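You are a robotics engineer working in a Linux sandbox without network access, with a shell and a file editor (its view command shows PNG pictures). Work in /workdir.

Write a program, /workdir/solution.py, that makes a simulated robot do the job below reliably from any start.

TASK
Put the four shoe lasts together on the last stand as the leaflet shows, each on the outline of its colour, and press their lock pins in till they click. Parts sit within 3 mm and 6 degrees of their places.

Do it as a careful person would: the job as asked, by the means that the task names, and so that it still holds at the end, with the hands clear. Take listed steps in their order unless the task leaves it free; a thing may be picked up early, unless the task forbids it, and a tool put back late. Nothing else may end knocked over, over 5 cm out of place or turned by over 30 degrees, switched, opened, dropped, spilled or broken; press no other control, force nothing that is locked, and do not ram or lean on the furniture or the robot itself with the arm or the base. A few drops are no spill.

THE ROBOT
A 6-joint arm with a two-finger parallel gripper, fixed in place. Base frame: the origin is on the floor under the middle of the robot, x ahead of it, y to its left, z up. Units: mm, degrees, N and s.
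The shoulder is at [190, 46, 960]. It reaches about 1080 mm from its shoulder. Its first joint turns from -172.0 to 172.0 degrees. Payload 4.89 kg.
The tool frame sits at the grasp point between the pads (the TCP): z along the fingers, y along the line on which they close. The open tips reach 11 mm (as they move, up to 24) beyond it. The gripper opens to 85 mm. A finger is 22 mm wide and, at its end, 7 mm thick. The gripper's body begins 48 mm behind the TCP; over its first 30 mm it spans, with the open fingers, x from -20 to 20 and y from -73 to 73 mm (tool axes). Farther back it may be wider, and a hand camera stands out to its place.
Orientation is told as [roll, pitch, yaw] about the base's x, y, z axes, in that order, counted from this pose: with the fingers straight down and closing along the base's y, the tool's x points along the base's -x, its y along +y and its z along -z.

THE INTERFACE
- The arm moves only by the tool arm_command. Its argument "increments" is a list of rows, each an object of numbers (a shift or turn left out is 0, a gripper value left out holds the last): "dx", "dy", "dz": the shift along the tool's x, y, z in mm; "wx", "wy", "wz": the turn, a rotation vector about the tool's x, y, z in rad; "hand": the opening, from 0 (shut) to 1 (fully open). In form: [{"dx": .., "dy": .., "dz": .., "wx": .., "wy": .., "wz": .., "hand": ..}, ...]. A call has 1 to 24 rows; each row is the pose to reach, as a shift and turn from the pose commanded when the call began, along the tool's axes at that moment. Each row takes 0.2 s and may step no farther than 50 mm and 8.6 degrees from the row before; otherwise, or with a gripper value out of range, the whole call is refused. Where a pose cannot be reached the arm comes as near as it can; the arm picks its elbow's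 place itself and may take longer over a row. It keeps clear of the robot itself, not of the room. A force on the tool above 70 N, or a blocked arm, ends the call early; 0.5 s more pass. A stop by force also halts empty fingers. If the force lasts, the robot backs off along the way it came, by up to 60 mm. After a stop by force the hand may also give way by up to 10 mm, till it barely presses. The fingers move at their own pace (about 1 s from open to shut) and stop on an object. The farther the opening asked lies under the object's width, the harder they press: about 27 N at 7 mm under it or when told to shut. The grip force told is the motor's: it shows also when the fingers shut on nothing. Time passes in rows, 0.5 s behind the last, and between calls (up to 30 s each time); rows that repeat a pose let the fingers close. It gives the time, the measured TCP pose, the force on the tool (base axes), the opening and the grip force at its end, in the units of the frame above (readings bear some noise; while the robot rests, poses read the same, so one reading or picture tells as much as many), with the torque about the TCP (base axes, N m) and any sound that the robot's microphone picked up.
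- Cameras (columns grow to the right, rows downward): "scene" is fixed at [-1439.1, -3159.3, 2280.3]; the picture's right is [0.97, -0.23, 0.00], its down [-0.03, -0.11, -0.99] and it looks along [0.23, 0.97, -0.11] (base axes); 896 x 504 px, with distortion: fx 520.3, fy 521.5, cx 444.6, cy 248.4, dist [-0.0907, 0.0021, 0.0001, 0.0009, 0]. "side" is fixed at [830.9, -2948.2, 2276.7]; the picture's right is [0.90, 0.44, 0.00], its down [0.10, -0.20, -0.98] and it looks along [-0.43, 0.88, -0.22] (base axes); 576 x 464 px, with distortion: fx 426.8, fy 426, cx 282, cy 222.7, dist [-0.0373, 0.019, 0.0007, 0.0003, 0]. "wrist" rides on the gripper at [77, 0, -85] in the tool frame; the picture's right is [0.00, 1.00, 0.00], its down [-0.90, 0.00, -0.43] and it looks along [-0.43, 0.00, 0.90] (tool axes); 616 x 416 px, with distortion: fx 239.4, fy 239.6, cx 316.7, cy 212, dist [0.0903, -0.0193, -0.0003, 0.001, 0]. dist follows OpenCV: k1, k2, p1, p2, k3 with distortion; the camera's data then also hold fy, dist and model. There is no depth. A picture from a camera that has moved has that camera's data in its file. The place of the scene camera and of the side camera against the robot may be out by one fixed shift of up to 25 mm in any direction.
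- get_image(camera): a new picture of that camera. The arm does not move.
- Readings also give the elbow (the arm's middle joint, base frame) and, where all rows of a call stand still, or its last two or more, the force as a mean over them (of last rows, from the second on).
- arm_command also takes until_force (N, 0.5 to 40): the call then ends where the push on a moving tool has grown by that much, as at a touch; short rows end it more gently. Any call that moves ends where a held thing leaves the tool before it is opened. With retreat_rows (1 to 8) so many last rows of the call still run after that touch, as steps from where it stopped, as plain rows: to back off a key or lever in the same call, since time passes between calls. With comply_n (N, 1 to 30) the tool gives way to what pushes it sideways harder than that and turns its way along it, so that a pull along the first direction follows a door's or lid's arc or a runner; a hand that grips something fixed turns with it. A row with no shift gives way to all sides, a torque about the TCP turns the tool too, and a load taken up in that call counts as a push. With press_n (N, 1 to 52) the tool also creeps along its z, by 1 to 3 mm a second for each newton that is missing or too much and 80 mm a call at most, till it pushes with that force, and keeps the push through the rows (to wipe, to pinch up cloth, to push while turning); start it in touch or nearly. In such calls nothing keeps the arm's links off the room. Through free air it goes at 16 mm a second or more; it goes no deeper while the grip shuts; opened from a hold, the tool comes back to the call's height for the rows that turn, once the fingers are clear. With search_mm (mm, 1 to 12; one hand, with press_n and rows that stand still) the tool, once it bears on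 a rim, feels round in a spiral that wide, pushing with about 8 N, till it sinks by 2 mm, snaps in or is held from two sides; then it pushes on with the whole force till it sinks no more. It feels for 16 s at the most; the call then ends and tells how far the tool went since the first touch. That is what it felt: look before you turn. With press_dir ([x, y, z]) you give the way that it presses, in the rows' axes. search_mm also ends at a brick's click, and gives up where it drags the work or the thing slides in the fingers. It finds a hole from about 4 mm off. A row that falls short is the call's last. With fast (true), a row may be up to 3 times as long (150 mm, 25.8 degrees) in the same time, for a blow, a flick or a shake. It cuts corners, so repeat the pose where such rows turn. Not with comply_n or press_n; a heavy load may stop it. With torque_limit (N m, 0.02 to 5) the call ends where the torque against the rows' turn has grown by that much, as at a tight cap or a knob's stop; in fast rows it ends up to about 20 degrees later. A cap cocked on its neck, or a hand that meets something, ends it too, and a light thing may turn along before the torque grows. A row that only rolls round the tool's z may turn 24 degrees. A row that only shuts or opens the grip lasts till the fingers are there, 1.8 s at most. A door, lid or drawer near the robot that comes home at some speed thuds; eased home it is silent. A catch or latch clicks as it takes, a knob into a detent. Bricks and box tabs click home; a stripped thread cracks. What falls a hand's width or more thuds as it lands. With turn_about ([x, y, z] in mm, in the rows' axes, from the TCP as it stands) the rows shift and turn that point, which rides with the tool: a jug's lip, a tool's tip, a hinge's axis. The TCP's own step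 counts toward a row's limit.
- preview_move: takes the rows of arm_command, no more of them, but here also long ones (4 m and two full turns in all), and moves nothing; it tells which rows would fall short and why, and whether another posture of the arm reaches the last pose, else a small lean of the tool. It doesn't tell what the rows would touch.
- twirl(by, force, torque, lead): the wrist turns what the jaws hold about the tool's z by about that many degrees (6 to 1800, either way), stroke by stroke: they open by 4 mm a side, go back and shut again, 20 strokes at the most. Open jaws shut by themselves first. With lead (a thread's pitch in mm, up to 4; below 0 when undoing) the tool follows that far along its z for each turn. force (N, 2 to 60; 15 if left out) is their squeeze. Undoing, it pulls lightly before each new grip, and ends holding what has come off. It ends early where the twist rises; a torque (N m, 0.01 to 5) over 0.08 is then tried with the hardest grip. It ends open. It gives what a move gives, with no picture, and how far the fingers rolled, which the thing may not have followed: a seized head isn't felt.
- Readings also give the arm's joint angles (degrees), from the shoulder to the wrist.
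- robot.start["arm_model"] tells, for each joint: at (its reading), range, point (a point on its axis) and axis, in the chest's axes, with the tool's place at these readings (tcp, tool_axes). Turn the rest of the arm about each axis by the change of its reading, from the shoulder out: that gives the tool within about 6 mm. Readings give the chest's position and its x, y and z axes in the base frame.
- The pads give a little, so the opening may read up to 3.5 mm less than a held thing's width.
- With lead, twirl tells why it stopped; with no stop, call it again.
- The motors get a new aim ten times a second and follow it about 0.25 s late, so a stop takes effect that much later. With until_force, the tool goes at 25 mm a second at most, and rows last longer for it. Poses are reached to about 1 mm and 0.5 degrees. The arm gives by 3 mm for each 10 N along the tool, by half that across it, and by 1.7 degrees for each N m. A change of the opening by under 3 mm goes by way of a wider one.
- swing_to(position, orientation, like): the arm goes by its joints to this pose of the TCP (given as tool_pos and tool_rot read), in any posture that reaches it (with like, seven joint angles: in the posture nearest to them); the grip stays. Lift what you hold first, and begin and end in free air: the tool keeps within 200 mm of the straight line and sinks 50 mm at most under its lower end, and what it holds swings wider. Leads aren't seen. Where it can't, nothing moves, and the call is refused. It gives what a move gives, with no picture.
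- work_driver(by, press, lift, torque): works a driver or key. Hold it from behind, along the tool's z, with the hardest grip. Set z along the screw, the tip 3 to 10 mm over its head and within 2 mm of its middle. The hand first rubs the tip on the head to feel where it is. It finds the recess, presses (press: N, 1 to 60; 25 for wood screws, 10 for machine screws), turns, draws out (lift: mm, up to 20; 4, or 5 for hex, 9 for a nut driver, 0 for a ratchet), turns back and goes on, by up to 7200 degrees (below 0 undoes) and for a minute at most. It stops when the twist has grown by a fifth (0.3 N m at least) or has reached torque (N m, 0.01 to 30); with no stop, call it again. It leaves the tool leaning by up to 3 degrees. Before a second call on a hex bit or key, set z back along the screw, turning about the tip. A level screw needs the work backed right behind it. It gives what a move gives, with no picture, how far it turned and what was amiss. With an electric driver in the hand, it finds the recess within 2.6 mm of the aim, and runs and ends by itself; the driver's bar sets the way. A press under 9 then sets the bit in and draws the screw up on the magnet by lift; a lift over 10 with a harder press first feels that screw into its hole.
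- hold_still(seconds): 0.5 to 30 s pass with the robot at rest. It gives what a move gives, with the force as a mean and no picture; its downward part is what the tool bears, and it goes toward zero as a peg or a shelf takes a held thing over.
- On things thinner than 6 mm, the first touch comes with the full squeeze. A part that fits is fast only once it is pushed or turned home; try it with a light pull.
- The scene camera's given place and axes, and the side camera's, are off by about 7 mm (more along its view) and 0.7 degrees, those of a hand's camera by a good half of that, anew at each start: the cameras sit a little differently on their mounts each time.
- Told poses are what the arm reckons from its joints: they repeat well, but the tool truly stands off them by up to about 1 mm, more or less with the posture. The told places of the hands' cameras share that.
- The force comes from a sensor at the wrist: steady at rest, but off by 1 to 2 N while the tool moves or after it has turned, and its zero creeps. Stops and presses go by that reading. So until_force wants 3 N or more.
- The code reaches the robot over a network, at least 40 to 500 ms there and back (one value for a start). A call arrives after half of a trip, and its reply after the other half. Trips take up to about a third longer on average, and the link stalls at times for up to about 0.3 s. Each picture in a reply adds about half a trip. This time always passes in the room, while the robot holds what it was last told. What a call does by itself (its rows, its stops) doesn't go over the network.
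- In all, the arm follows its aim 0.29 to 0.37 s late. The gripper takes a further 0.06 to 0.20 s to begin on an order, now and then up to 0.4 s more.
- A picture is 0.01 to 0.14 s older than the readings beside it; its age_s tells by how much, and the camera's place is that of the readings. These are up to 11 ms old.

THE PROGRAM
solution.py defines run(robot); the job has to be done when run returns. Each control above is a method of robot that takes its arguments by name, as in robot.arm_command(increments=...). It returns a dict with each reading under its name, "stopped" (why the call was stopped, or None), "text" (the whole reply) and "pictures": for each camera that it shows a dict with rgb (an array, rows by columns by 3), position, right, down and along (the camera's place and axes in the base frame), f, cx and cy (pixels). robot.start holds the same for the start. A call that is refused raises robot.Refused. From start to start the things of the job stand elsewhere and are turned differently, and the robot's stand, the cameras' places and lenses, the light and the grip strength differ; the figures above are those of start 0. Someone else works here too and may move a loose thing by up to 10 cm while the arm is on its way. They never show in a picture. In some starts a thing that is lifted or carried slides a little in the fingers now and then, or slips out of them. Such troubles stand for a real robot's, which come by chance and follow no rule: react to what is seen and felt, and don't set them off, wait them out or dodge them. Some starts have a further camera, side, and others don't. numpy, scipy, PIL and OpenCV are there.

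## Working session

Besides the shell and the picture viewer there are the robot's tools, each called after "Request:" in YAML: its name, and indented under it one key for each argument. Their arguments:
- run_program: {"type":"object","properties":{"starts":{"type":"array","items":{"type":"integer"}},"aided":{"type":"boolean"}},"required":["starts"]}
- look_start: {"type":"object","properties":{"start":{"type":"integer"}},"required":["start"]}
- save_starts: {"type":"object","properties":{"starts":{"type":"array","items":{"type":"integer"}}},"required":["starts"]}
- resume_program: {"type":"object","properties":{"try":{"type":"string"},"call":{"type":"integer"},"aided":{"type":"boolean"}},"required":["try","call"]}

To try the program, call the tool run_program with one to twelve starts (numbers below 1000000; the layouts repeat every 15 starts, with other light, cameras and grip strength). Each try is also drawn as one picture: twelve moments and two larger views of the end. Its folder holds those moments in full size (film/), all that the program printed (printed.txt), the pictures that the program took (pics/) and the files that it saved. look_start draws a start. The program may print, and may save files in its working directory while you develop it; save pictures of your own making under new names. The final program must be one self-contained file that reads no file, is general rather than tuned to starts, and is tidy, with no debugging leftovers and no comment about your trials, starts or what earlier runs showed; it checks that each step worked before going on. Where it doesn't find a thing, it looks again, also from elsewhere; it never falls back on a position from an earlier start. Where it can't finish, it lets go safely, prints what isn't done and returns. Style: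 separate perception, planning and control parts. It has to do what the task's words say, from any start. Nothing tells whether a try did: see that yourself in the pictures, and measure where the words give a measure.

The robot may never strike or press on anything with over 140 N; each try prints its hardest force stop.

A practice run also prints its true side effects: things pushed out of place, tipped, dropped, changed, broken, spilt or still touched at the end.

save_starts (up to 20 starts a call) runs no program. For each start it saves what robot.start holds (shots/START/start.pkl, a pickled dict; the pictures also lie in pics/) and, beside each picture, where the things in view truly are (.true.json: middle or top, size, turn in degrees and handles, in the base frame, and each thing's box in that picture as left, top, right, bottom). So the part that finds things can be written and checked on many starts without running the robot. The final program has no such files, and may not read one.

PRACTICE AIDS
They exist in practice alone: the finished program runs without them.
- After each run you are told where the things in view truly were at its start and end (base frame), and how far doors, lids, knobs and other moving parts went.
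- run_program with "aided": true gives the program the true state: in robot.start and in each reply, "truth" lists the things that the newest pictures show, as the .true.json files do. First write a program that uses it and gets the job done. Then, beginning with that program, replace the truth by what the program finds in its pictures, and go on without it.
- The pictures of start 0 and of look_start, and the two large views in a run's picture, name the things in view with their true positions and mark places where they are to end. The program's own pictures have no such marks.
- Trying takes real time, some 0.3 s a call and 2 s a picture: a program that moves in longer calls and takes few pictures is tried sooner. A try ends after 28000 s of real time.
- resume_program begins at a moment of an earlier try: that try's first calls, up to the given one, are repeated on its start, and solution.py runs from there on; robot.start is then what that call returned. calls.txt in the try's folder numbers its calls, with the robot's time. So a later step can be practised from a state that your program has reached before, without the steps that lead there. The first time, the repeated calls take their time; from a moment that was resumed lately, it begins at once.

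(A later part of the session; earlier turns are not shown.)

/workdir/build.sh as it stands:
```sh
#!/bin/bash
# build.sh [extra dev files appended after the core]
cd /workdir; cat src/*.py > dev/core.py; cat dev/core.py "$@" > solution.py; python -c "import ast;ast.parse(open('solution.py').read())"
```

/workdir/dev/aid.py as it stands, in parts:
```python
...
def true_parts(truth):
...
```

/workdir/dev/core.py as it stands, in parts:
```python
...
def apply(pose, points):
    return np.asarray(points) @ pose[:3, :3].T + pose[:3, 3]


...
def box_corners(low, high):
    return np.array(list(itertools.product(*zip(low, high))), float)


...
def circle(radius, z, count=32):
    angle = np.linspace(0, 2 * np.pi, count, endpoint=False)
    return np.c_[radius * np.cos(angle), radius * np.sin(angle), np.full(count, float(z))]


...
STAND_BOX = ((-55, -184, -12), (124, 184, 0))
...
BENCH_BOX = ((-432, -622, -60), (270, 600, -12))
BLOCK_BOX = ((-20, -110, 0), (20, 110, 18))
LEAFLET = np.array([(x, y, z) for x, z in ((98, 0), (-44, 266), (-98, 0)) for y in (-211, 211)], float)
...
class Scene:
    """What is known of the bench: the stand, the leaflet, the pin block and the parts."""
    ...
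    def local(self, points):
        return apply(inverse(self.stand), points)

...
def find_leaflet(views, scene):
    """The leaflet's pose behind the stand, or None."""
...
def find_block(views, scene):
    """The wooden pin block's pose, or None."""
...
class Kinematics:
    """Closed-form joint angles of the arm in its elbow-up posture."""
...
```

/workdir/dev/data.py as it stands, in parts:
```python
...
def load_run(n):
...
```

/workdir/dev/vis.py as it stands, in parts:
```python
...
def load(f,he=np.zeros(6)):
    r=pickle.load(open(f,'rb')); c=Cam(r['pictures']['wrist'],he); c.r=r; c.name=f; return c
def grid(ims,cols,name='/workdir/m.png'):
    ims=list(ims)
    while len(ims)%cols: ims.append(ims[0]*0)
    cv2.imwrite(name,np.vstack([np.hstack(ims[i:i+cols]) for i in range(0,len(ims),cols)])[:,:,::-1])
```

```bash
cd /workdir && cat src/40_parts.py src/42_search.py src/45_pins.py
```

```text
# ======================================================================================
# Perception: coloured parts
# ======================================================================================

EDGE_INSET, SHADE_INSET = 0.3, 1.6  # pixels by which colour fades inside a lit or a shaded contour


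def contour(view, part, spacing=2.0):
    """Points along a part's silhouette: in space, in the picture, and their outward normals."""
    points = part.points
    pixels = view.project(points)
    if view.depth(points).min() < 20 or (pixels.max(0) < 0).any() or (pixels.min(0) > view.size).any():
        return np.zeros((0, 3)), np.zeros((0, 2)), np.zeros((0, 2))
    corner, zoom = pixels.min(0) - 5, min(4.0, 1000 / np.ptp(pixels, axis=0).max())
    mask = np.zeros(((np.ptp(pixels, axis=0)[::-1] + 10) * zoom + 2).astype(int), np.uint8)
    hulls = [piece[cv2.convexHull(pixels[piece].astype(np.float32), returnPoints=False)[:, 0]]
             for piece in part.shape.pieces]
    for hull in hulls:
        cv2.fillConvexPoly(mask, np.round((pixels[hull] - corner) * zoom * 16).astype(np.int32), 1, shift=4)
    start, end = np.concatenate(hulls), np.concatenate([np.roll(hull, -1) for hull in hulls])
    sides = pixels[end] - pixels[start]
    way = np.r_[0, np.cumsum(length(sides))]
    stations = np.arange(1e-3, way[-1], spacing)
    side = np.searchsorted(way, stations) - 1
    share = ((stations - way[side]) / np.diff(way)[side])[:, None]
    on_edge, along = pixels[start[side]] + share * sides[side], unit(sides[side])
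    normals = along[:, ::-1] * [1, -1]

    def filled(offset):
        at = np.round((on_edge + offset - corner) * zoom).astype(int)
        return mask[at[:, 1], at[:, 0]] > 0

    keep = (~filled(0.45 * normals) & ~filled(1.5 * normals) & ~filled(3 * normals)
            & filled(1.5 * along - normals) & filled(-1.5 * along - normals))
    local = part.shape.points[start[side]] * (1 - share) + part.shape.points[end[side]] * share
    if part.kind == "heel":
        keep &= (local[:, 0] < -0.5) | (np.abs(local[:, 1]) > 6.5)
    return apply(part.pose, local[keep]), on_edge[keep], normals[keep]


def colour_edges(view, colour, pixels, normals, reach):
    """How far along each normal the colour ends, and where such an edge was found at all."""
    offsets = np.arange(-reach - 3.5, reach + 3.6, 0.5)
    along, across = view.tint(colour, profile_pixels(pixels, normals, offsets))
    index, miss = peak_offsets(-ndimage.gaussian_filter1d(along, 1.0, order=1), offsets, 7, 4, 0.25)
    row = np.arange(len(pixels))
    inner, outer = along[row, index - 6], along[row, index + 6]
    good = (inner > 20) & (np.abs(across[row, index - 6]) < 0.4 * inner) & (outer < 0.45 * inner)
    return miss + EDGE_INSET, good


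def part_misses(view, part, reach, hidden=None):
    """Edge rows and misses of a part's contour, and how many contour points are in view."""
    points, pixels, normals = contour(view, part)
    shown = view.shows(pixels + 3 * normals, hidden) & view.shows(pixels - 2 * normals, hidden)
    if shown.sum() < 4:
        return np.zeros((0, 6)), np.zeros(0), 0
    points, pixels, normals = points[shown], pixels[shown], normals[shown]
    misses, good = colour_edges(view, part.colour, pixels, normals, reach)
    return view.edge_rows(points[good], normals[good], part.centre), misses[good], len(points)


ON_ITS_BASE = np.array([50, 50, 0.02, 0.02, 0.02, 50])


def fit_part(views, part, freedom=ON_ITS_BASE, reaches=(6, 4, 2.5, 1.5, 1.5), hidden=None):
    """The part moved onto its edges in the views, and the share of its contour that fits.

    freedom tells how far it is expected to shift and turn along and about each axis.
    """
    first, stiffness = part, np.diag(0.3 / np.asarray(freedom, float) ** 2)
    for reach in reaches:
        found = [part_misses(view, part, reach, mask)
                 for view, mask in zip(views, hidden or [None] * len(views))]
        rows, misses = (np.concatenate([item[k] for item in found]) for k in (0, 1))
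        weight, pull = normal_equations(rows, misses, reach / 3)
        back = step_between(part.pose, first.pose, part.centre)
        step = np.linalg.solve(weight + stiffness + 0.05 * np.eye(6), pull + stiffness @ back)
        part = part.at(nudged(part.pose, step, part.centre))
    left = misses - rows @ step
    return part, ((-SHADE_INSET < left) & (left < 0.8)).sum() / max(sum(item[2] for item in found), 25)



ANY_WAY = np.full(6, 50.0)


def screening(view, part, others):
    """Pixels where other parts stand before this one, or behind it in a like colour."""
    def matters(other):
        alike = part.colour and other.colour and abs(HUE[part.colour] - HUE[other.colour]) < 55
        return alike or length(other.centre - view.eye) < length(part.centre - view.eye)

    return grown(view.silhouette(*[other for other in others if matters(other)]), 1)


def best_views(views, point, count):
    """The nearest views of a point, each from a side of its own."""
    chosen = []
    for view in sorted(views, key=lambda view: length(view.eye - point) * (2 - steepness(view, point))):
        fresh = all(angle_between(view.eye - point, other.eye - point) > 12 for other in chosen)
        if fresh and steepness(view, point) > 0 and view.sees(point + circle(25, 8, 6)).all():
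            chosen.append(view)
    return chosen[:count]


class Patch:
    """A blot of colour cut out of a view, to hold silhouettes against."""

    def __init__(self, view, mask, unknown, point):
        pixels = view.project(point + box_corners((-70, -70, -20), (70, 70, 70)))
        low, high = (np.clip(edge, 0, view.size).astype(int) for edge in (pixels.min(0), pixels.max(0)))
        window = np.s_[low[1]:high[1], low[0]:high[0]]
        labels, _ = ndimage.label(mask[window])
        touched = labels[view.cover(point + circle(8, 0, 8))[window]]
        self.view, self.corner = view, low
        self.known = (~unknown[window] & ~view.hand[window]).astype(np.uint8)
        self.blot = ndimage.binary_fill_holes(np.isin(labels, touched[touched > 0])) * self.known
        self.area = self.blot.sum() * (view.depth(point) / view.focus[0]) ** 2

    def compare(self, part):
        """How well a part's silhouette overlaps the blot, and its offset from it in pixels."""
        drawn = np.zeros_like(self.blot)
        pixels = self.view.project(part.points) - self.corner
        for piece in part.shape.pieces:
            fill_hull(drawn, pixels[piece])
        drawn &= self.known
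        seen, model = cv2.moments(self.blot), cv2.moments(drawn)
        if min(seen["m00"], model["m00"]) == 0:
            return 0.0, np.zeros(2)
        offset = [seen[key] / seen["m00"] - model[key] / model["m00"] for key in ("m10", "m01")]
        return np.count_nonzero(drawn & self.blot) / np.count_nonzero(drawn | self.blot), np.array(offset)


def centred_on(patches, part, freedom):
    """The part shifted onto the blots."""
    rows = np.vstack([patch.view.edge_rows(np.tile(part.centre, (2, 1)), np.eye(2), part.centre)[:, :3]
                      for patch in patches])
    offsets = np.concatenate([patch.compare(part)[1] for patch in patches])
    shift = np.linalg.solve(rows.T @ rows + np.diag(10 / freedom[:3] ** 2), rows.T @ offsets)
    return part.at(shifted(part.pose, shift))


def overlap(patches, part):
    return np.average([patch.compare(part)[0] for patch in patches],
                      weights=[np.sqrt(patch.blot.sum()) for patch in patches])


def resting(kind, colour, axes, point, ground):
    """A part turned so, with its centre over a point and its lowest corner on the ground."""
    shape = SHAPES[kind, colour]
    position = np.r_[(point - axes @ shape.centre)[:2], ground - (shape.hull @ axes[2]).min()]
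    return Part(kind, colour, frame(position, axes))


@dataclass
class Stance:
    """A family of poses to search: its upward directions, yaw step, freedom and a handicap."""
    ways: object
    yaw_step: int
    freedom: np.ndarray
    doubt: float


STANDING = Stance(lambda shape: [UP], 20, ON_ITS_BASE, 0.0)
FALLEN = Stance(lambda shape: shape.fallen_ways, 24, np.array([50, 50, 0.3, 2, 2, 50]), 0.05)
LEANING = Stance(lambda shape: sphere_directions(36), 36, ANY_WAY, 0.12)


def identify(patches, point, colour, stance, scene, hints):
    """The part in this stance that explains some blots best, and its score."""
    def ranked(parts):
        parts = [centred_on(patches, part, stance.freedom) for part in parts]
        return sorted(parts, key=lambda part: -overlap(patches, part))

    views = [patch.view for patch in patches]
    guesses = [resting(kind, colour, rotation(z=yaw) @ rotation(*least_turn(up, UP)), point, scene.ground(point))
               for kind in KINDS if scene.part(kind, colour) is None
               for up in stance.ways(SHAPES[kind, colour]) for yaw in range(0, 360, stance.yaw_step)]
    fits = []
    for guess in ranked(ranked(guesses)[:len(guesses) // 10 + 8])[:len(guesses) // 40 + 4] + hints:
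        hidden = [screening(view, guess, scene.parts) for view in views]
        part, share = fit_part(views, guess, stance.freedom, (8, 6, 4, 4, 2.5, 1.5, 1.5), hidden)
        fits.append((part, share * min(0.55 + 0.5 * overlap(patches, part), 1) - stance.doubt))
    return max(fits, key=lambda fit: fit[1])


def stray_colour(view, scene, colour):
    """Solid blots of a colour that the scene doesn't explain, and the pixels left out."""
    blocked = clutter(view, scene) | grown(view.silhouette(*scene.parts), 2)
    if scene.block is not None and colour in ("orange", "yellow"):
        block = grown(view.cover(apply(scene.block, box_corners(*BLOCK_BOX))), 4)
        blocked |= block & (view.tint(colour)[0] < 0.8 * view.grey)
    mask = view.colour_mask(colour) & ~blocked & ~view.hand
    line_width = int(np.ceil(2.0 * view.focus[0] / (view.eye[2] - scene.stand[2, 3])))
    return mask & grown(~grown(~mask, line_width), line_width + 2), blocked


def stray_blots(views, scene, colour):
    """Places over the bench where the views agree on stray colour, each with its patches."""
    masks, unknown = zip(*[stray_colour(view, scene, colour) for view in views])
    lattice = bench_lattice(scene, 18, 4.0)
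    share = cv2.blur(agreement(views, masks, unknown, lattice), (3, 3))
    blots = []
    while share.max() > 0.45 and len(blots) < 5:
        labels, _ = ndimage.label(share > 0.7 * share.max())
        blot = labels == labels.flat[share.argmax()]
        point = lattice[blot].mean(0)
        share[grown(blot, 6)] = 0
        patches = [Patch(view, masks[views.index(view)], unknown[views.index(view)], point)
                   for view in best_views(views, point, 4)]
        patches = [patch for patch in patches if patch.area > 350][:3]
        if patches:
            blots.append((point, patches))
    return blots


def find_coloured_parts(views, scene, colour):
    """Adds to the scene those parts of a colour that it lacks and that the views show."""
    while any(scene.part(kind, colour) is None for kind in KINDS):
        blots = stray_blots(views, scene, colour)
        fits = [[] for _ in blots]
        for stance, enough in ((STANDING, 0.8), (FALLEN, 0.77), (LEANING, 0.6)):
            for (point, patches), known in zip(blots, fits):
                if stance is not LEANING or len(patches) > 1:
                    known.append(identify(patches, point, colour, stance, scene, [part for part, _ in known]))
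            best = sorted([max(known, key=lambda fit: fit[1]) for known in fits], key=lambda fit: fit[1])
            found = {part.kind: part for part, score in best if score > enough}
            if found:
                scene.parts += found.values()
                break
        else:
            return


# ======================================================================================
# Perception: lock pins
# ======================================================================================

PIN_HEAD = np.array([0.0, 0.0, (PIN_SHANK + PIN_LENGTH) / 2])


def pin_edges(pin, eye):
    """Points on the edges of a pin that can be seen from a place, and the edges' directions."""
    sight = apply(inverse(pin.pose), eye) - PIN_HEAD
    rise = sight[2] / max(length(sight[:2]), 1e-6)
    ring = circle(1.0, 0.0, 28)
    round_it, front = np.cross(UP, ring), ring[:, 0] > 0.1
    rims = [(PIN_RADIUS - 0.3, PIN_LENGTH - 0.3, front & (rise > -5) | (rise > 0.1)),
            (PIN_RADIUS, PIN_SHANK, front & (rise < 5) | (rise < -0.1))]
    points = [ring[shown] * radius + UP * z for radius, z, shown in rims]
    directions = [round_it[shown] for _, _, shown in rims]
    if abs(rise) < 2:
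        sides = [(0, side * PIN_RADIUS, z) for z in (24, 28) for side in (-1, 1)]
        sides += [(0, side * SHANK_RADIUS, z) for side in (-1, 1)
                  for z in np.arange(1.5, PIN_SHANK - 12 * max(rise, 0.1), 3.0)]
        points += [np.reshape(sides, (-1, 3)), ring[front][::3] * SHANK_RADIUS]
        directions += [np.tile(UP, (len(sides), 1)), round_it[front][::3]]
    facing = pin.pose @ frame(axes=rotation(z=heading(sight)))
    return apply(facing, np.vstack(points)), np.vstack(directions) @ facing[:3, :3].T


def pin_outline(view, pin):
    """A pin's edge points: in space, in the picture, and their normals there."""
    points, directions = pin_edges(pin, view.eye)
    pixels = view.project(points)
    return points, pixels, unit(view.project(points + 0.05 * directions) - pixels)[:, ::-1] * [1, -1]


def pin_scores(views, hidden, pin, shifts=np.zeros((1, 3))):
    """How well the views' edges follow a pin's, from about 0 to 1, for each shift of it."""
    total, count = 0.0, 0.0
    for view, mask in zip(views, hidden):
        _, pixels, normals = pin_outline(view, pin)
        pixels = pixels + (view.project(pin.centre + shifts) - view.project(pin.centre))[:, None]
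        doubled = np.c_[normals[:, 0] ** 2 - normals[:, 1] ** 2, 2 * normals.prod(1)]
        shown = view.shows(pixels, mask)
        total = total + ((sample(view.edge_field, pixels) * doubled).sum(-1) * shown).sum(1)
        count = count + np.maximum(shown.sum(1), 0.75 * len(normals))
    return total / count


def fit_pin(views, hidden, pin, freedom, reaches=(2.0, 1.5, 1.0, 1.0)):
    """The pin moved onto the nearest sharp edges, and its score."""
    first, stiffness = pin, np.diag(0.5 / np.asarray(freedom, float) ** 2)
    for reach in reaches:
        offsets = np.arange(-reach - 1.5, reach + 1.6, 0.5)
        rows, misses = [], []
        for view, mask in zip(views, hidden):
            points, pixels, normals = pin_outline(view, pin)
            profile = profile_pixels(pixels, normals, offsets)
            slopes = np.abs(ndimage.gaussian_filter1d(sample(view.grey, profile), 1.0, order=1, mode="nearest"))
            index, miss = peak_offsets(slopes, offsets, 3, 3, 0.5)
            sharpness = np.minimum(slopes[np.arange(len(points)), index] / 6, 1) * view.shows(profile, mask).all(1)
            rows.append(view.edge_rows(points, normals, pin.centre) * sharpness[:, None])
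            misses.append(miss * sharpness)
        weight, pull = normal_equations(np.vstack(rows), np.concatenate(misses), reach / 2)
        back = step_between(pin.pose, first.pose, pin.centre)
        step = np.linalg.solve(weight + stiffness + 0.01 * np.eye(6), pull + stiffness @ back)
        pin = pin.at(nudged(pin.pose, step, pin.centre))
    return pin, pin_scores(views, hidden, pin)[0]


def pin_screening(view, scene, others):
    """Pixels whose edges are not those of a loose pin."""
    keys = [apply(scene.stand, box_corners((-35, y - 4, 0), (-15, y + 4, 8))) for y in PLACE_Y.values()]
    return grown(np.any([view.silhouette(*others), view.hand] + [view.cover(key) for key in keys], axis=0), 2)


def ring_spots(views, hidden, scene, height, count):
    """The places at a height over the bench round which the views show most of a head's rim."""
    spacing = 2.0
    lattice = bench_lattice(scene, height, spacing)
    dx, dy = np.meshgrid(*[np.arange(-8, 9) * spacing] * 2, indexing="ij")
    band = np.exp(-0.5 * ((np.hypot(dx, dy) - PIN_RADIUS) / 1.3) ** 2)
    kernels = [band / band.sum() * wave(2 * np.arctan2(dy, dx)) for wave in (np.cos, np.sin)]
    total, weights = 0.0, 0.15
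    for view, mask in zip(views, hidden):
        pixels = view.project(lattice)
        shown = view.shows(pixels, mask) & (view.depth(lattice) > 30)
        gx, gy = np.gradient(np.log(sample(cv2.GaussianBlur(view.grey, (0, 0), 0.7), pixels) + 25))
        scale = shown / (gx * gx + gy * gy + 0.03 ** 2)
        response = sum(cv2.filter2D(field * scale, -1, kernel)
                       for field, kernel in zip((gx * gx - gy * gy, 2 * gx * gy), kernels))
        weight = shown * steepness(view, lattice) * (300 / length(lattice - view.eye)) ** 2
        total, weights = total + weight * response, weights + weight
    score = total / weights
    if scene.leaflet is not None:
        score[within(apply(inverse(scene.leaflet), lattice), ((-400, -211), (98, 211)))] = 0
    peaks = (score == ndimage.maximum_filter(score, 19)) & (score > 0.12)
    peaks &= within(scene.local(lattice), BENCH_BOX)
    return list(lattice[peaks][np.argsort(-score[peaks])[:count]])


def identify_pin(views, hidden, spot, scene, stance):
    """The pin in this stance, with its head near a spot, that fits best, and its score."""
    shape, ground = SHAPES["pin", None], scene.ground(spot)
    shifts = np.c_[box_points((-9, -9), (9, 9), 1.5), np.zeros(169)]
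    if stance is STANDING:
        turns = [np.eye(3)]
    elif stance is FALLEN:
        tilts = {round(angle_between(up, UP) / 3) * 3 for up in shape.fallen_ways}
        turns = [rotation(z=yaw) @ rotation(y=tilt) for tilt in tilts for yaw in range(0, 360 if tilt < 170 else 1, 12)]
    else:
        turns = [rotation(*least_turn(UP, axis)) for axis in sphere_directions(150)]
        shifts = box_points((-8, -8, 0), (8, 8, 8), 2.0)
    guesses = []
    for axes in turns:
        pin = resting("pin", None, axes, spot + axes @ (shape.centre - PIN_HEAD), ground)
        scores = pin_scores(views, hidden, pin, shifts)
        guesses.append((pin.at(shifted(pin.pose, shifts[scores.argmax()])), scores.max()))
    guesses.sort(key=lambda guess: -guess[1])
    pin, score = max((fit_pin(views, hidden, pin, stance.freedom) for pin, _ in guesses[:6]), key=lambda fit: fit[1])
    return pin, score - stance.doubt / 3
```

```bash
cd /workdir && cat src/60_kin.py src/70_arm.py dev/aid.py dev/cal.py dev/e4.py dev/e6.py dev/data.py dev/t12.py dev/t11.py dev/vis.py dev/mont.py
```

```text
# ======================================================================================
# Planning: the arm's reach
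# ======================================================================================

class Kinematics:
    """Closed-form joint angles of the arm in its elbow-up posture."""

    def __init__(self, start):
        model = start["arm_model"]
        point, axis = np.array(model["point"]), np.array(model["axis"])
        self.base = np.array(start["chest position"]) + point[0]
        self.upper_arm = length(np.cross(point[3] - point[1], axis[1]))
        self.forearm = length(np.cross(point[4] - point[3], axis[1]))
        self.side_offset = (point[5] - point[0]) @ axis[1]
        self.wrist_link = abs((point[6] - point[5]) @ axis[5])
        self.hand_length = (np.array(model["tcp"]) - point[5]) @ axis[6]
        self.roll_limit = model["range"][6][1] - 3.0

    def solve(self, tool):
        """The last joint's angle and points along the wrist and forearm, or None if out of reach."""
        x_axis, y_axis, z_axis = tool[:3, :3].T
        wrist = tool[:3, 3] - self.hand_length * z_axis - self.base
        if length(wrist[:2]) < 270:
            return None
        first = heading(wrist) - np.degrees(np.arcsin(self.side_offset / length(wrist[:2])))
        ahead, left, _ = rotation(z=first).T
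        link = unit(np.cross(z_axis, left))
        joint = wrist - self.wrist_link * link - self.side_offset * left
        a, b, span = self.upper_arm, self.forearm, length(joint)
        bend = np.degrees(np.arccos(np.clip((span ** 2 - a * a - b * b) / (2 * a * b), -1, 1)))
        if not 18 < bend < 152 or abs(z_axis @ left) > 0.93 or joint @ ahead < 150:
            return None
        raised = np.arctan2(joint[2], joint @ ahead) + np.arccos((span ** 2 + a * a - b * b) / (2 * a * span))
        elbow = a * (np.cos(raised) * ahead + np.sin(raised) * UP)
        roll = np.degrees(np.arctan2(y_axis @ link, -x_axis @ link))
        spots = [wrist, wrist - self.wrist_link * link, joint + 60 * left, joint,
                 0.75 * joint + 0.25 * elbow]
        return roll, np.array(spots) + self.base

    def reaches(self, tool, spare=0.0):
        solution = self.solve(tool)
        return solution is not None and abs(solution[0]) <= self.roll_limit - spare

    def bearing(self, position):
        """The heading of a place from the first joint's axis."""
        return heading(position - self.base)

    def neutral_yaw(self, position):
        """The yaw of a downward tool at which the last joint stands in its middle."""
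        distance = max(length((position - self.base)[:2]), 2 * self.side_offset)
        return self.bearing(position) - np.degrees(np.arcsin(self.side_offset / distance))

    def coordinates(self, tool):
        """Position, lean and yaw; the yaw is unwrapped so that it tells the last joint's side."""
        lean = least_turn(-UP, tool[:3, 2])
        yaw = heading(-rotation(*lean).T @ tool[:3, 0])
        solution = self.solve(tool)
        near = self.neutral_yaw(tool[:3, 3]) - (solution[0] if solution else 0.0)
        return np.r_[tool[:3, 3], lean[:2], near + wrapped(yaw - near)]

    def between(self, start, goal, stride=40.0, turn=7.5):
        """Poses from just after start to goal that never roll the last joint past its stops."""
        a, b = self.coordinates(start), self.coordinates(goal)
        angle = length((b - a)[3:5]) + abs((b - a)[5])
        count = max(1, int(np.ceil(max(length((b - a)[:3]) / stride, angle / turn) - 1e-6)))
        return [frame(c[:3], rotation(c[3], c[4]) @ tool_axes(c[5]))
                for c in np.linspace(a, b, count + 1)[1:]]


def looking_at(target, axes, distance, slant=12.0):
    """The tool pose whose camera sees a target at this distance, slanted to the tool's z."""
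    ray = rotation(y=-slant) @ UP
    return frame(target - axes @ (CAMERA_ON_TOOL[:3, 3] + distance * ray), axes)


# ======================================================================================
# Control: the arm
# ======================================================================================

class Arm:
    """Sends poses to the robot and keeps its latest readings."""

    MOST_ROWS = 24

    def __init__(self, robot):
        self.robot = robot
        self.kinematics = Kinematics(robot.start)
        self.mount_error = np.eye(4)
        self._read(robot.start)
        self.aim = self.pose

    def _read(self, reply):
        self.reply = reply
        axes = Rotation.from_euler("xyz", reply["tool_rot"], degrees=True).as_matrix()
        self.pose = frame(reply["tool_pos"], axes @ FINGERS_DOWN)
        self.force = np.array(reply.get("mean force", reply["contact_force"]), float)
        self.gap = float(reply["finger_gap"])

    def follow(self, poses, gap=None, **options):
        """Runs through the poses; tells whether the arm got to the end."""
        for first in range(0, len(poses), self.MOST_ROWS):
            batch = poses[first:first + self.MOST_ROWS]
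            rows = []
            for pose in batch:
                change = inverse(self.aim) @ pose
                values = np.r_[change[:3, 3], np.radians(rotation_vector(change[:3, :3]))]
                rows.append(dict(zip(("dx", "dy", "dz", "wx", "wy", "wz"), np.round(values, 6).tolist())))
                if gap is not None:
                    rows[-1]["hand"] = float(np.clip(gap / FULL_GAP, 0, 1))
            self._read(self.robot.arm_command(increments=rows, **options))
            if self.reply["stopped"] or "out of reach" in self.reply["text"]:
                self.aim = self.pose
                return False
            self.aim = batch[-1]
        return True

    def move(self, *goals, stride=40.0, turn=7.5, rest=0, gap=None, **options):
        """Goes through the goals in straight lines, then rests for so many rows."""
        poses = [self.aim]
        for goal in goals:
            poses += self.kinematics.between(poses[-1], goal, stride, turn)
        return self.follow(poses[1:] + poses[-1:] * rest, gap, **options)

    def grip(self, gap):
        self.follow([self.aim], gap)

    def look(self):
        picture = self.robot.get_image(camera="wrist")["pictures"]["wrist"]
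        return View(picture, self.gap, self.mount_error)




import pickle, time
np.set_printoptions(precision=2, suppress=True, linewidth=170)
NAMES = {"heel": "%s last heel", "forepart": "%s last forepart", "instep": "%s instep block"}
def true_parts(truth):
    out = []
    for t in truth:
        w = t['name'].split()
        if t['name'] == 'lock pin': kind, colour = 'pin', None
        elif w[0] in COLOURS and ('last' in w or 'instep' in w): colour = w[0]; kind = 'instep' if 'instep' in w else w[-1]
        else: continue
        if (kind, colour) not in SHAPES: continue
        pts = SHAPES[kind, colour].points; mid = (pts.min(0) + pts.max(0)) / 2
        R = rotation(z=t['yaw']); p = np.array(t['centre']) - R @ mid
        if t['tilt'] == 0: p[2] = t['foot_top_z'][0]
        q = Part(kind, colour, frame(p, R)); q.tilt = t['tilt']; out.append(q)
    return out
class DevArm(Arm):
    n = 0
    def look(self, name=None):
        r = self.robot.get_image(camera="wrist")
        self.truth = r.get('truth', [])
        name = '%03d_%s' % (self.n, name or 'v'); self.n += 1
        pickle.dump(dict(pictures=r['pictures'], truth=self.truth, gap=self.gap, aim=self.aim, pose=self.pose, mount=self.mount_error), open(name + '.pkl', 'wb'))
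        return View(r["pictures"]["wrist"], self.gap, self.mount_error)

def locate_stand(arm):
    kin = arm.kinematics
    if arm.aim[2, 3] < 1100: arm.move(frame((*arm.aim[:2, 3], 1100), arm.aim[:3, :3]))
    for bearing in (-12, -45, 20):
        spot = kin.base * [1, 1, 0] + rotation(z=bearing) @ [560, 0, 1060]
        arm.move(frame(spot, tool_axes(bearing, 10, bearing)), rest=1, gap=85)
        view = arm.look('first')
        stand = find_stand(view, np.arange(690, 820, 12))
        if stand is not None: break
    print('first', bearing, stand[:3, 3], heading(stand[:3, 0]))
    facing = heading(-stand[:3, 0]); middle = apply(stand, (35, 0, 0)); views = [view]
    for yaw, lean, dist in ((0, -12, 300), (0, 28, 250), (80, 28, 280), (90, -5, 360), (-80, 28, 280), (-90, -5, 360), (-165, 0, 380)):
        pose = looking_at(middle, tool_axes(facing + yaw, lean, facing + yaw), dist)
        if not kin.reaches(pose): print('skip', yaw, lean); continue
        arm.move(pose, rest=1); views.append(arm.look('cal'))
    arm.mount_error, stand = calibrate(views, stand)
    print('mount', arm.mount_error[:3, 3], rotation_vector(arm.mount_error[:3, :3]), 'stand', stand[:3, 3], heading(stand[:3, 0]), np.degrees(stand[:2, 2]))
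    pickle.dump((arm.mount_error, stand), open('cal.pk', 'wb'))
    return stand

def run(robot):
    arm = DevArm(robot); kin = arm.kinematics
    stand = locate_stand(arm)
    arm.move(frame((600, -80, 1100), tool_axes(0)), rest=1); arm.look('top')
    parts = true_parts(robot.start['truth']) + true_parts(arm.truth)
    def say(tag):
        r = arm.reply
        print(tag, 'pos', apply(inverse(stand), arm.pose[:3, 3]), 'err', step_between(arm.aim, arm.pose, arm.aim[:3, 3]), 'F', arm.force, 'T', r['ft_torque'], 'gap', arm.gap, r['grasp_force'], (r['stopped'] or '')[:50], r.get('sound'), 't', r['t'])
    for colour in ('orange',):
      for kind in KINDS + ('pin',):
        cands = [p for p in parts if p.kind == kind and p.colour in (colour, None)]
        part = min(cands, key=lambda p: length(p.centre - [600, -80, 750]))
        s = SCALE[colour]
        goal = stand @ frame({'heel': (0, PLACE_Y[colour], 0), 'forepart': (0, PLACE_Y[colour], 0), 'instep': (0, PLACE_Y[colour], 22), 'pin': (-16.7, PLACE_Y[colour], 68 - 21)}[kind])
        width = {'heel': 40 * s, 'forepart': 52 * s, 'instep': 43 * s, 'pin': 25}[kind]
        tip = {'heel': (-20 * s, 0, 44), 'forepart': (42 * s, 0, 2), 'instep': (21, 0, 2), 'pin': (0, 0, 22)}[kind]
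        yaws = (90, -90) if kind == 'heel' else (180, 0)
        grasps = [frame(np.array(tip) + UP * finger_reach(width), tool_axes(y)) for y in yaws]
        g = [g for g in grasps if kin.reaches(part.pose @ g, 5) and kin.reaches(goal @ g, 5)][0]
        pick = part.pose @ g
        arm.move(shifted(pick, UP * 200), shifted(pick, UP * 90), rest=1, gap=85)
        v = arm.look(kind + '_pre')
        if kind != 'pin':
            fit, share = fit_part([v], part); print('fit', step_between(part.pose, fit.pose, part.centre), share); part = fit
        pick = part.pose @ g
        arm.move(shifted(pick, UP * 30), pick, stride=20, rest=1, gap=width + 16); say('down')
        arm.look(kind + '_open')
        arm.grip(0); say('grip'); arm.look(kind + '_grip')
        arm.move(shifted(pick, UP * 110), stride=25, rest=2); say('lift'); v = arm.look(kind + '_lift')
        if arm.gap < 5: print('LOST', kind); continue
        rise = {'heel': 8, 'forepart': 68, 'instep': 46, 'pin': 21}[kind]
        hover = shifted(goal @ g, UP * (rise + 8))
        arm.move(frame((*hover[:2, 3], max(hover[2, 3], arm.aim[2, 3]) + 10), hover[:3, :3]), hover, stride=30, rest=2); say('hover')
        v = arm.look(kind + '_hover')
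        held = part.at(v.tool @ inverse(g))
        if kind != 'pin':
            fit, share = fit_part([v], held, freedom=[1, 1, 0.3, 3, 3, 3]); print('inhand', step_between(held.pose, fit.pose, held.centre), share)
            g = inverse(fit.pose) @ v.tool
        hover = shifted(goal @ g, UP * (rise + 4))
        arm.move(hover, rest=2); say('hover2'); arm.look(kind + '_hover2')
        depth = 10 if kind != 'pin' else 8
        for k in range(4):
            ok = arm.move(shifted(goal @ g, UP * (rise - 1 - k * 2)), stride=5, until_force=8); say('in')
            if not ok: print(arm.reply['text']); break
        arm.look(kind + '_in')
        ok = arm.move(shifted(goal @ g, UP * -3), stride=5, until_force=8); say('seat')
        arm.move(arm.aim, rest=2); say('rest')
        arm.look(kind + '_seat')
        arm.grip(width + 10); say('open')
        arm.move(shifted(arm.aim, UP * 80), stride=20, rest=1); arm.look(kind + '_after')
        print([(t['centre'], t['yaw'], t['tilt'], t['foot_top_z']) for t in arm.truth if length(np.array(t['centre']) - goal[:3, 3]) < 70])
        if kind == 'pin':
            arm.grip(0)
            top = frame(apply(goal, (0, 0, 31 + 24)), arm.aim[:3, :3])
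            arm.move(shifted(top, UP * 18), stride=20, rest=2); say('over')
            arm.move(shifted(top, UP * -3), stride=3, until_force=4); say('touch')
            for k in range(16):
                arm.move(shifted(arm.aim, -1.5 * UP), rest=2); say('press')
                if 'click' in arm.reply['text']: print(arm.reply['text'], list(arm.reply))
                if arm.force[2] > 45: break
            arm.move(shifted(arm.aim, UP * 60), stride=20, rest=1, gap=None); arm.grip(85); arm.look('pressed')
        arm.move(shifted(arm.aim, UP * 80))
    print('\n' * 60)

def run(robot):
    arm = DevArm(robot); kin = arm.kinematics
    stand = locate_stand(arm); facing = heading(-stand[:3, 0])
    things = {}
    def look(n):
        arm.look(n)
        for t in arm.truth: things[t['name'], tuple(t.get('centre', ()))] = t
    for y, yaw in ((230, -90), (430, -90), (600, -90), (380, 0), (-380, 0), (-430, 90), (-230, 90)):
        pose = looking_at(apply(stand, (20, y, -12)), tool_axes(facing + yaw, 8, facing + yaw), 380)
        if not kin.reaches(pose): print('skip', y, yaw); continue
        arm.move(pose, rest=1); look('survey')
    for y in (-60, 60):
        pose = looking_at(apply(stand, (-190, y, 110)), tool_axes(facing, 35, facing), 330)
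        if kin.reaches(pose): arm.move(pose, rest=1); look('leaflet')
    pins = [t for t in things.values() if t['name'] == 'lock pin']
    for t in pins:
        c = np.array(t['centre'])
        if apply(inverse(stand), c)[0] < -60: continue
        pose = frame(c + UP * 110, tool_axes(kin.neutral_yaw(c) + (c[0] * 7) % 160 - 80))
        if kin.reaches(pose):
            arm.move(frame((*arm.aim[:2, 3], 1040), arm.aim[:3, :3]), frame((*c[:2], 1040), pose[:3, :3]), pose, rest=1); look('pin')
    pickle.dump(list(things.values()), open('things.pk', 'wb'))
from core import *
import pickle,glob,time,re
exec(open('/workdir/dev/aid.py').read())
from vis import grid
def load_run(n):
    d=sorted(glob.glob(f'/workdir/runs/*_start{n}'))[-1] if isinstance(n,int) else '/workdir/runs/'+n
    e,stand=pickle.load(open(d+'/cal.pk','rb')); views=[]
    for f in sorted(glob.glob(d+'/*.pkl')):
        r=pickle.load(open(f,'rb')); v=View(r['pictures']['wrist'],r['gap'],e); v.name=f.split('/')[-1][:-4]; v.truth=r['truth']; v.r=r; views.append(v)
    things={}
    for v in views:
        for t in v.truth:
            if not any(k[0]==t['name'] and length(np.subtract(k[1],t['centre']))<4 for k in things): things[t['name'],tuple(t['centre'])]=t
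    return stand,views,list(things.values())
from data import *
import sys
for n in map(int,sys.argv[1:]):
    stand,views,things=load_run(n); sc=Scene(stand); T={t['name']:t for t in things}
    sc.leaflet=find_leaflet([v for v in views if 'leaflet' in v.name][:1],sc)
    close=[v for v in views if 'pin' in v.name]; views=[v for v in views if 'pin' not in v.name]
    sc.block=find_block(views,sc); tp=true_parts(things); sc.parts=[p for p in tp if p.kind!='pin']; pins=[p for p in tp if p.kind=='pin']
    t=time.time(); hid=[pin_screening(v,sc,sc.parts) for v in views]
    spots=ring_spots(views,hid,sc,30,8); t1=time.time(); out=[]
    for s in spots:
        vs=best_views(views,s,5); h=[hid[views.index(v)] for v in vs]
        if not vs: out.append('-'); continue
        f=[identify_pin(vs,h,s,sc,st) for st in (STANDING,FALLEN,LEANING)]
        d=min(length(p.centre-f[0][0].centre) for p in pins)
        out.append(('[%.1f '%d if d<20 else '(x ')+' '.join('%d'%(100*a[1]) for a in f)+' t%d'%tilt_of(f[2][0].pose))
    print(n,' '.join(out),'%.1f %.1f'%(t1-t,time.time()-t1))
from data import *
import sys
for k in KINDS: print(k,np.array(SHAPES[k,'blue'].fallen_ways).round(2).tolist())
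print(sorted(set(np.array(SHAPES['pin',None].fallen_ways)[:,2].round(2))))
ims=[]
def draw(v,p,hid=None,size=200,R=70):
    px=v.project(p.centre); r=R*240/v.depth(p.centre); g=np.linspace(-r,r,size); k=(size-1)/(2*r)
    im=cv2.remap(v.rgb,(px[0]+g[None]+0*g[:,None]).astype('f4'),(px[1]+g[:,None]+0*g[None]).astype('f4'),cv2.INTER_CUBIC)
    P,q,nn=contour(v,p); m,good=colour_edges(v,p.colour,q,nn,1.5); sh=v.shows(q+3*nn,hid)&v.shows(q-2*nn,hid)
    for a,mm,gg,s in zip(q,m,good,sh):
        cv2.circle(im,tuple(((a-px+r)*k).round().astype(int).tolist()),1,(0,0,0) if not s else (255,0,255) if not gg else (255,255,255) if abs(mm)<.8 else (255,0,0) if mm>0 else (0,0,255),-1)
    return im
if __name__=='__main__':
  for n in (47,48,49,50,51,56):
    stand,views,things=load_run(n); views=[v for v in views if 'pin' not in v.name]; out=[]
    for p in true_parts(things):
        if p.kind=='pin': continue
        vs=best_views(views,p.centre,3); q,s=fit_part(vs,p); out.append('%s%s %.2f'%(p.colour[0],p.kind[0],s))
        if s<0.78 and len(ims)<54: ims+=[draw(v,q) for v in (vs*3)[:3]]
    print(n,' '.join(sorted(out)))
  grid(ims,9)
import sys,pickle,cv2,numpy as np,glob
from scipy.spatial.transform import Rotation as Rot
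from scipy.optimize import least_squares
from scipy import ndimage as ndi
class Cam:
    def __init__(s,c,he=np.zeros(6)):
        s.c=c; s.rgb=c['rgb']
        M=np.array([c['right'],c['down'],c['along']]).T; U,_,V=np.linalg.svd(M); s.M0=U@V; s.p0=np.array(c['position'],float)
        s.set(he); s.K=np.array([[c['f'],0,c['cx']],[0,c['fy'],c['cy']],[0,0,1]]); s.d=np.array(c['dist'])
    def set(s,he):
        s.p=s.p0+s.M0@he[:3]; s.M=s.M0@Rot.from_rotvec(np.radians(he[3:6])).as_matrix(); s.off=np.zeros(2); s.sc=1
        if len(he)>6: s.off=he[6:8]; s.sc=1+he[8]/100
        return s
    def proj(s,P):
        q=(P-s.p)@s.M; x=q[...,0]/q[...,2]; y=q[...,1]/q[...,2]; r=np.minimum(x*x+y*y,4); k1,k2,p1,p2,_=s.d
        g=1+k1*r+k2*r*r
        return np.stack([s.sc*s.K[0,0]*(x*g+2*p1*x*y+p2*(r+2*x*x))+s.K[0,2], s.sc*s.K[1,1]*(y*g+p1*(r+2*y*y)+2*p2*x*y)+s.K[1,2]],-1)+s.off
    def rays(s,uv):
        uv=(np.asarray(uv,float)-s.off-s.K[:2,2])/s.sc+s.K[:2,2]
        n=cv2.undistortPointsIter(uv.reshape(-1,1,2),s.K,s.d,None,None,(3,30,1e-9))[:,0]
        return np.c_[n,np.ones(len(n))]@s.M.T
    def plane(s,uv,z):
        r=s.rays(uv); return s.p+r*((z-s.p[2])/r[:,2])[:,None]
    def rect(s,o,ex,ey,xs,ys):
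        P=np.array(o,float)+xs[None,:,None]*np.array(ex)+ys[:,None,None]*np.array(ey)
        uv=s.proj(P).astype(np.float32); return cv2.remap(s.rgb,uv[...,0],uv[...,1],cv2.INTER_CUBIC)
def load(f,he=np.zeros(6)):
    r=pickle.load(open(f,'rb')); c=Cam(r['pictures']['wrist'],he); c.r=r; c.name=f; return c
def grid(ims,cols,name='/workdir/m.png'):
    ims=list(ims)
    while len(ims)%cols: ims.append(ims[0]*0)
    cv2.imwrite(name,np.vstack([np.hstack(ims[i:i+cols]) for i in range(0,len(ims),cols)])[:,:,::-1])
import sys,pickle,cv2,numpy as np
# usage: mont.py cols scale rot files...
cols=int(sys.argv[1]); sc=float(sys.argv[2]); rot=int(sys.argv[3]); ims=[]
for f in sys.argv[4:]:
    if f.endswith('.pkl'): im=pickle.load(open(f,'rb'))['pictures']['wrist']['rgb'][:,:,::-1]
    else: im=cv2.imread(f)
    if rot: im=im[::-1,::-1]
    im=cv2.resize(im,None,fx=sc,fy=sc,interpolation=cv2.INTER_CUBIC if sc>=1 else cv2.INTER_AREA)
    cv2.putText(im,f.split('/')[-1][:-4],(5,15),0,0.5,(0,0,255),1)
    if ims and im.shape!=ims[0].shape: im=cv2.resize(im,ims[0].shape[1::-1])
    ims.append(im)
while len(ims)%cols: ims.append(ims[0]*0)
cv2.imwrite('/workdir/m.png',np.vstack([np.hstack(ims[i:i+cols]) for i in range(0,len(ims),cols)]))
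```

View /workdir/start0/pics/000_wrist.png

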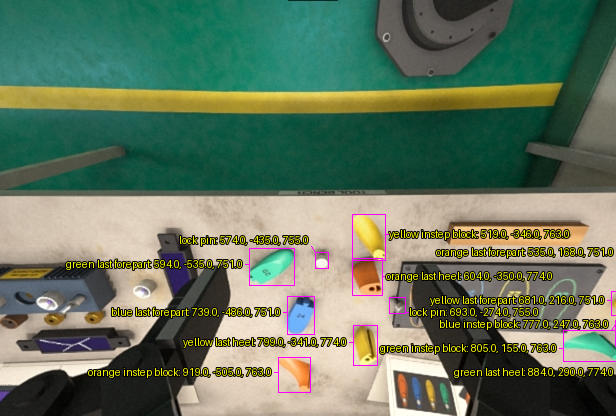

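```bash
cd /workdir && ./build.sh && cat > dev/t13.py <<'E'
from data import *
ims=[];L={}
for n in range(45,60):
    stand,views,things=load_run(n); sc=Scene(stand)
    sc.leaflet=find_leaflet([v for v in views if 'leaflet' in v.name][:1],sc)
    vs=[v for v in views if 'pin' not in v.name]
    sc.block=find_block(vs,sc); tp=true_parts(things)
    start=pickle.load(open(sorted(glob.glob(f'/workdir/shots/{n%15}/start.pkl'))[0],'rb')); kin=Kinematics(start)
    L[n%15]=dict(stand=stand,leaflet=sc.leaflet,block=sc.block,parts=[(p.kind,p.colour,p.pose,p.tilt) for p in tp])
    im=np.full((300,500,3),255,np.uint8); k=0.36
    P=lambda p:(np.c_[sc.local(p)[:,1]*k+250,(sc.local(p)[:,0]+450)*k]*16).astype(np.int32)
    def poly(pts,c): cv2.fillConvexPoly(im,cv2.convexHull(P(pts)),c,16,4)
    poly(apply(stand,box_corners(*BENCH_BOX)),(225,225,225)); poly(apply(stand,box_corners(*STAND_BOX)),(90,90,90))
    poly(apply(sc.leaflet,LEAFLET),(170,170,190)); poly(apply(sc.block,box_corners(*BLOCK_BOX)),(200,160,110))
    for p in tp: poly(p.points,{'green':(0,170,100),'yellow':(210,190,0),'blue':(30,80,230),'orange':(250,110,0),None:(0,0,0)}[p.colour])
    for r in (926,): cv2.polylines(im,[P(kin.base+circle(r,0,200))],True,(255,0,0),1,16,4)
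    cv2.putText(im,'L%d base %s'%(n%15,sc.local(kin.base).round()),(5,290),0,0.5,(0,0,0))
    ims.append(im)
pickle.dump(L,open('layouts.pk','wb'))
grid(ims,4)
E
cd dev && OMP_NUM_THREADS=1 python t13.py && cp ../m.png ../m2.png && cd .. && ls runs/007_start27/*.pkl | wc -l && python dev/mont.py 4 0.75 0 runs/007_start27/*{heel,forepart,instep,pin}_{pre,grip,hover2,after}.pkl
```

```text
46
```

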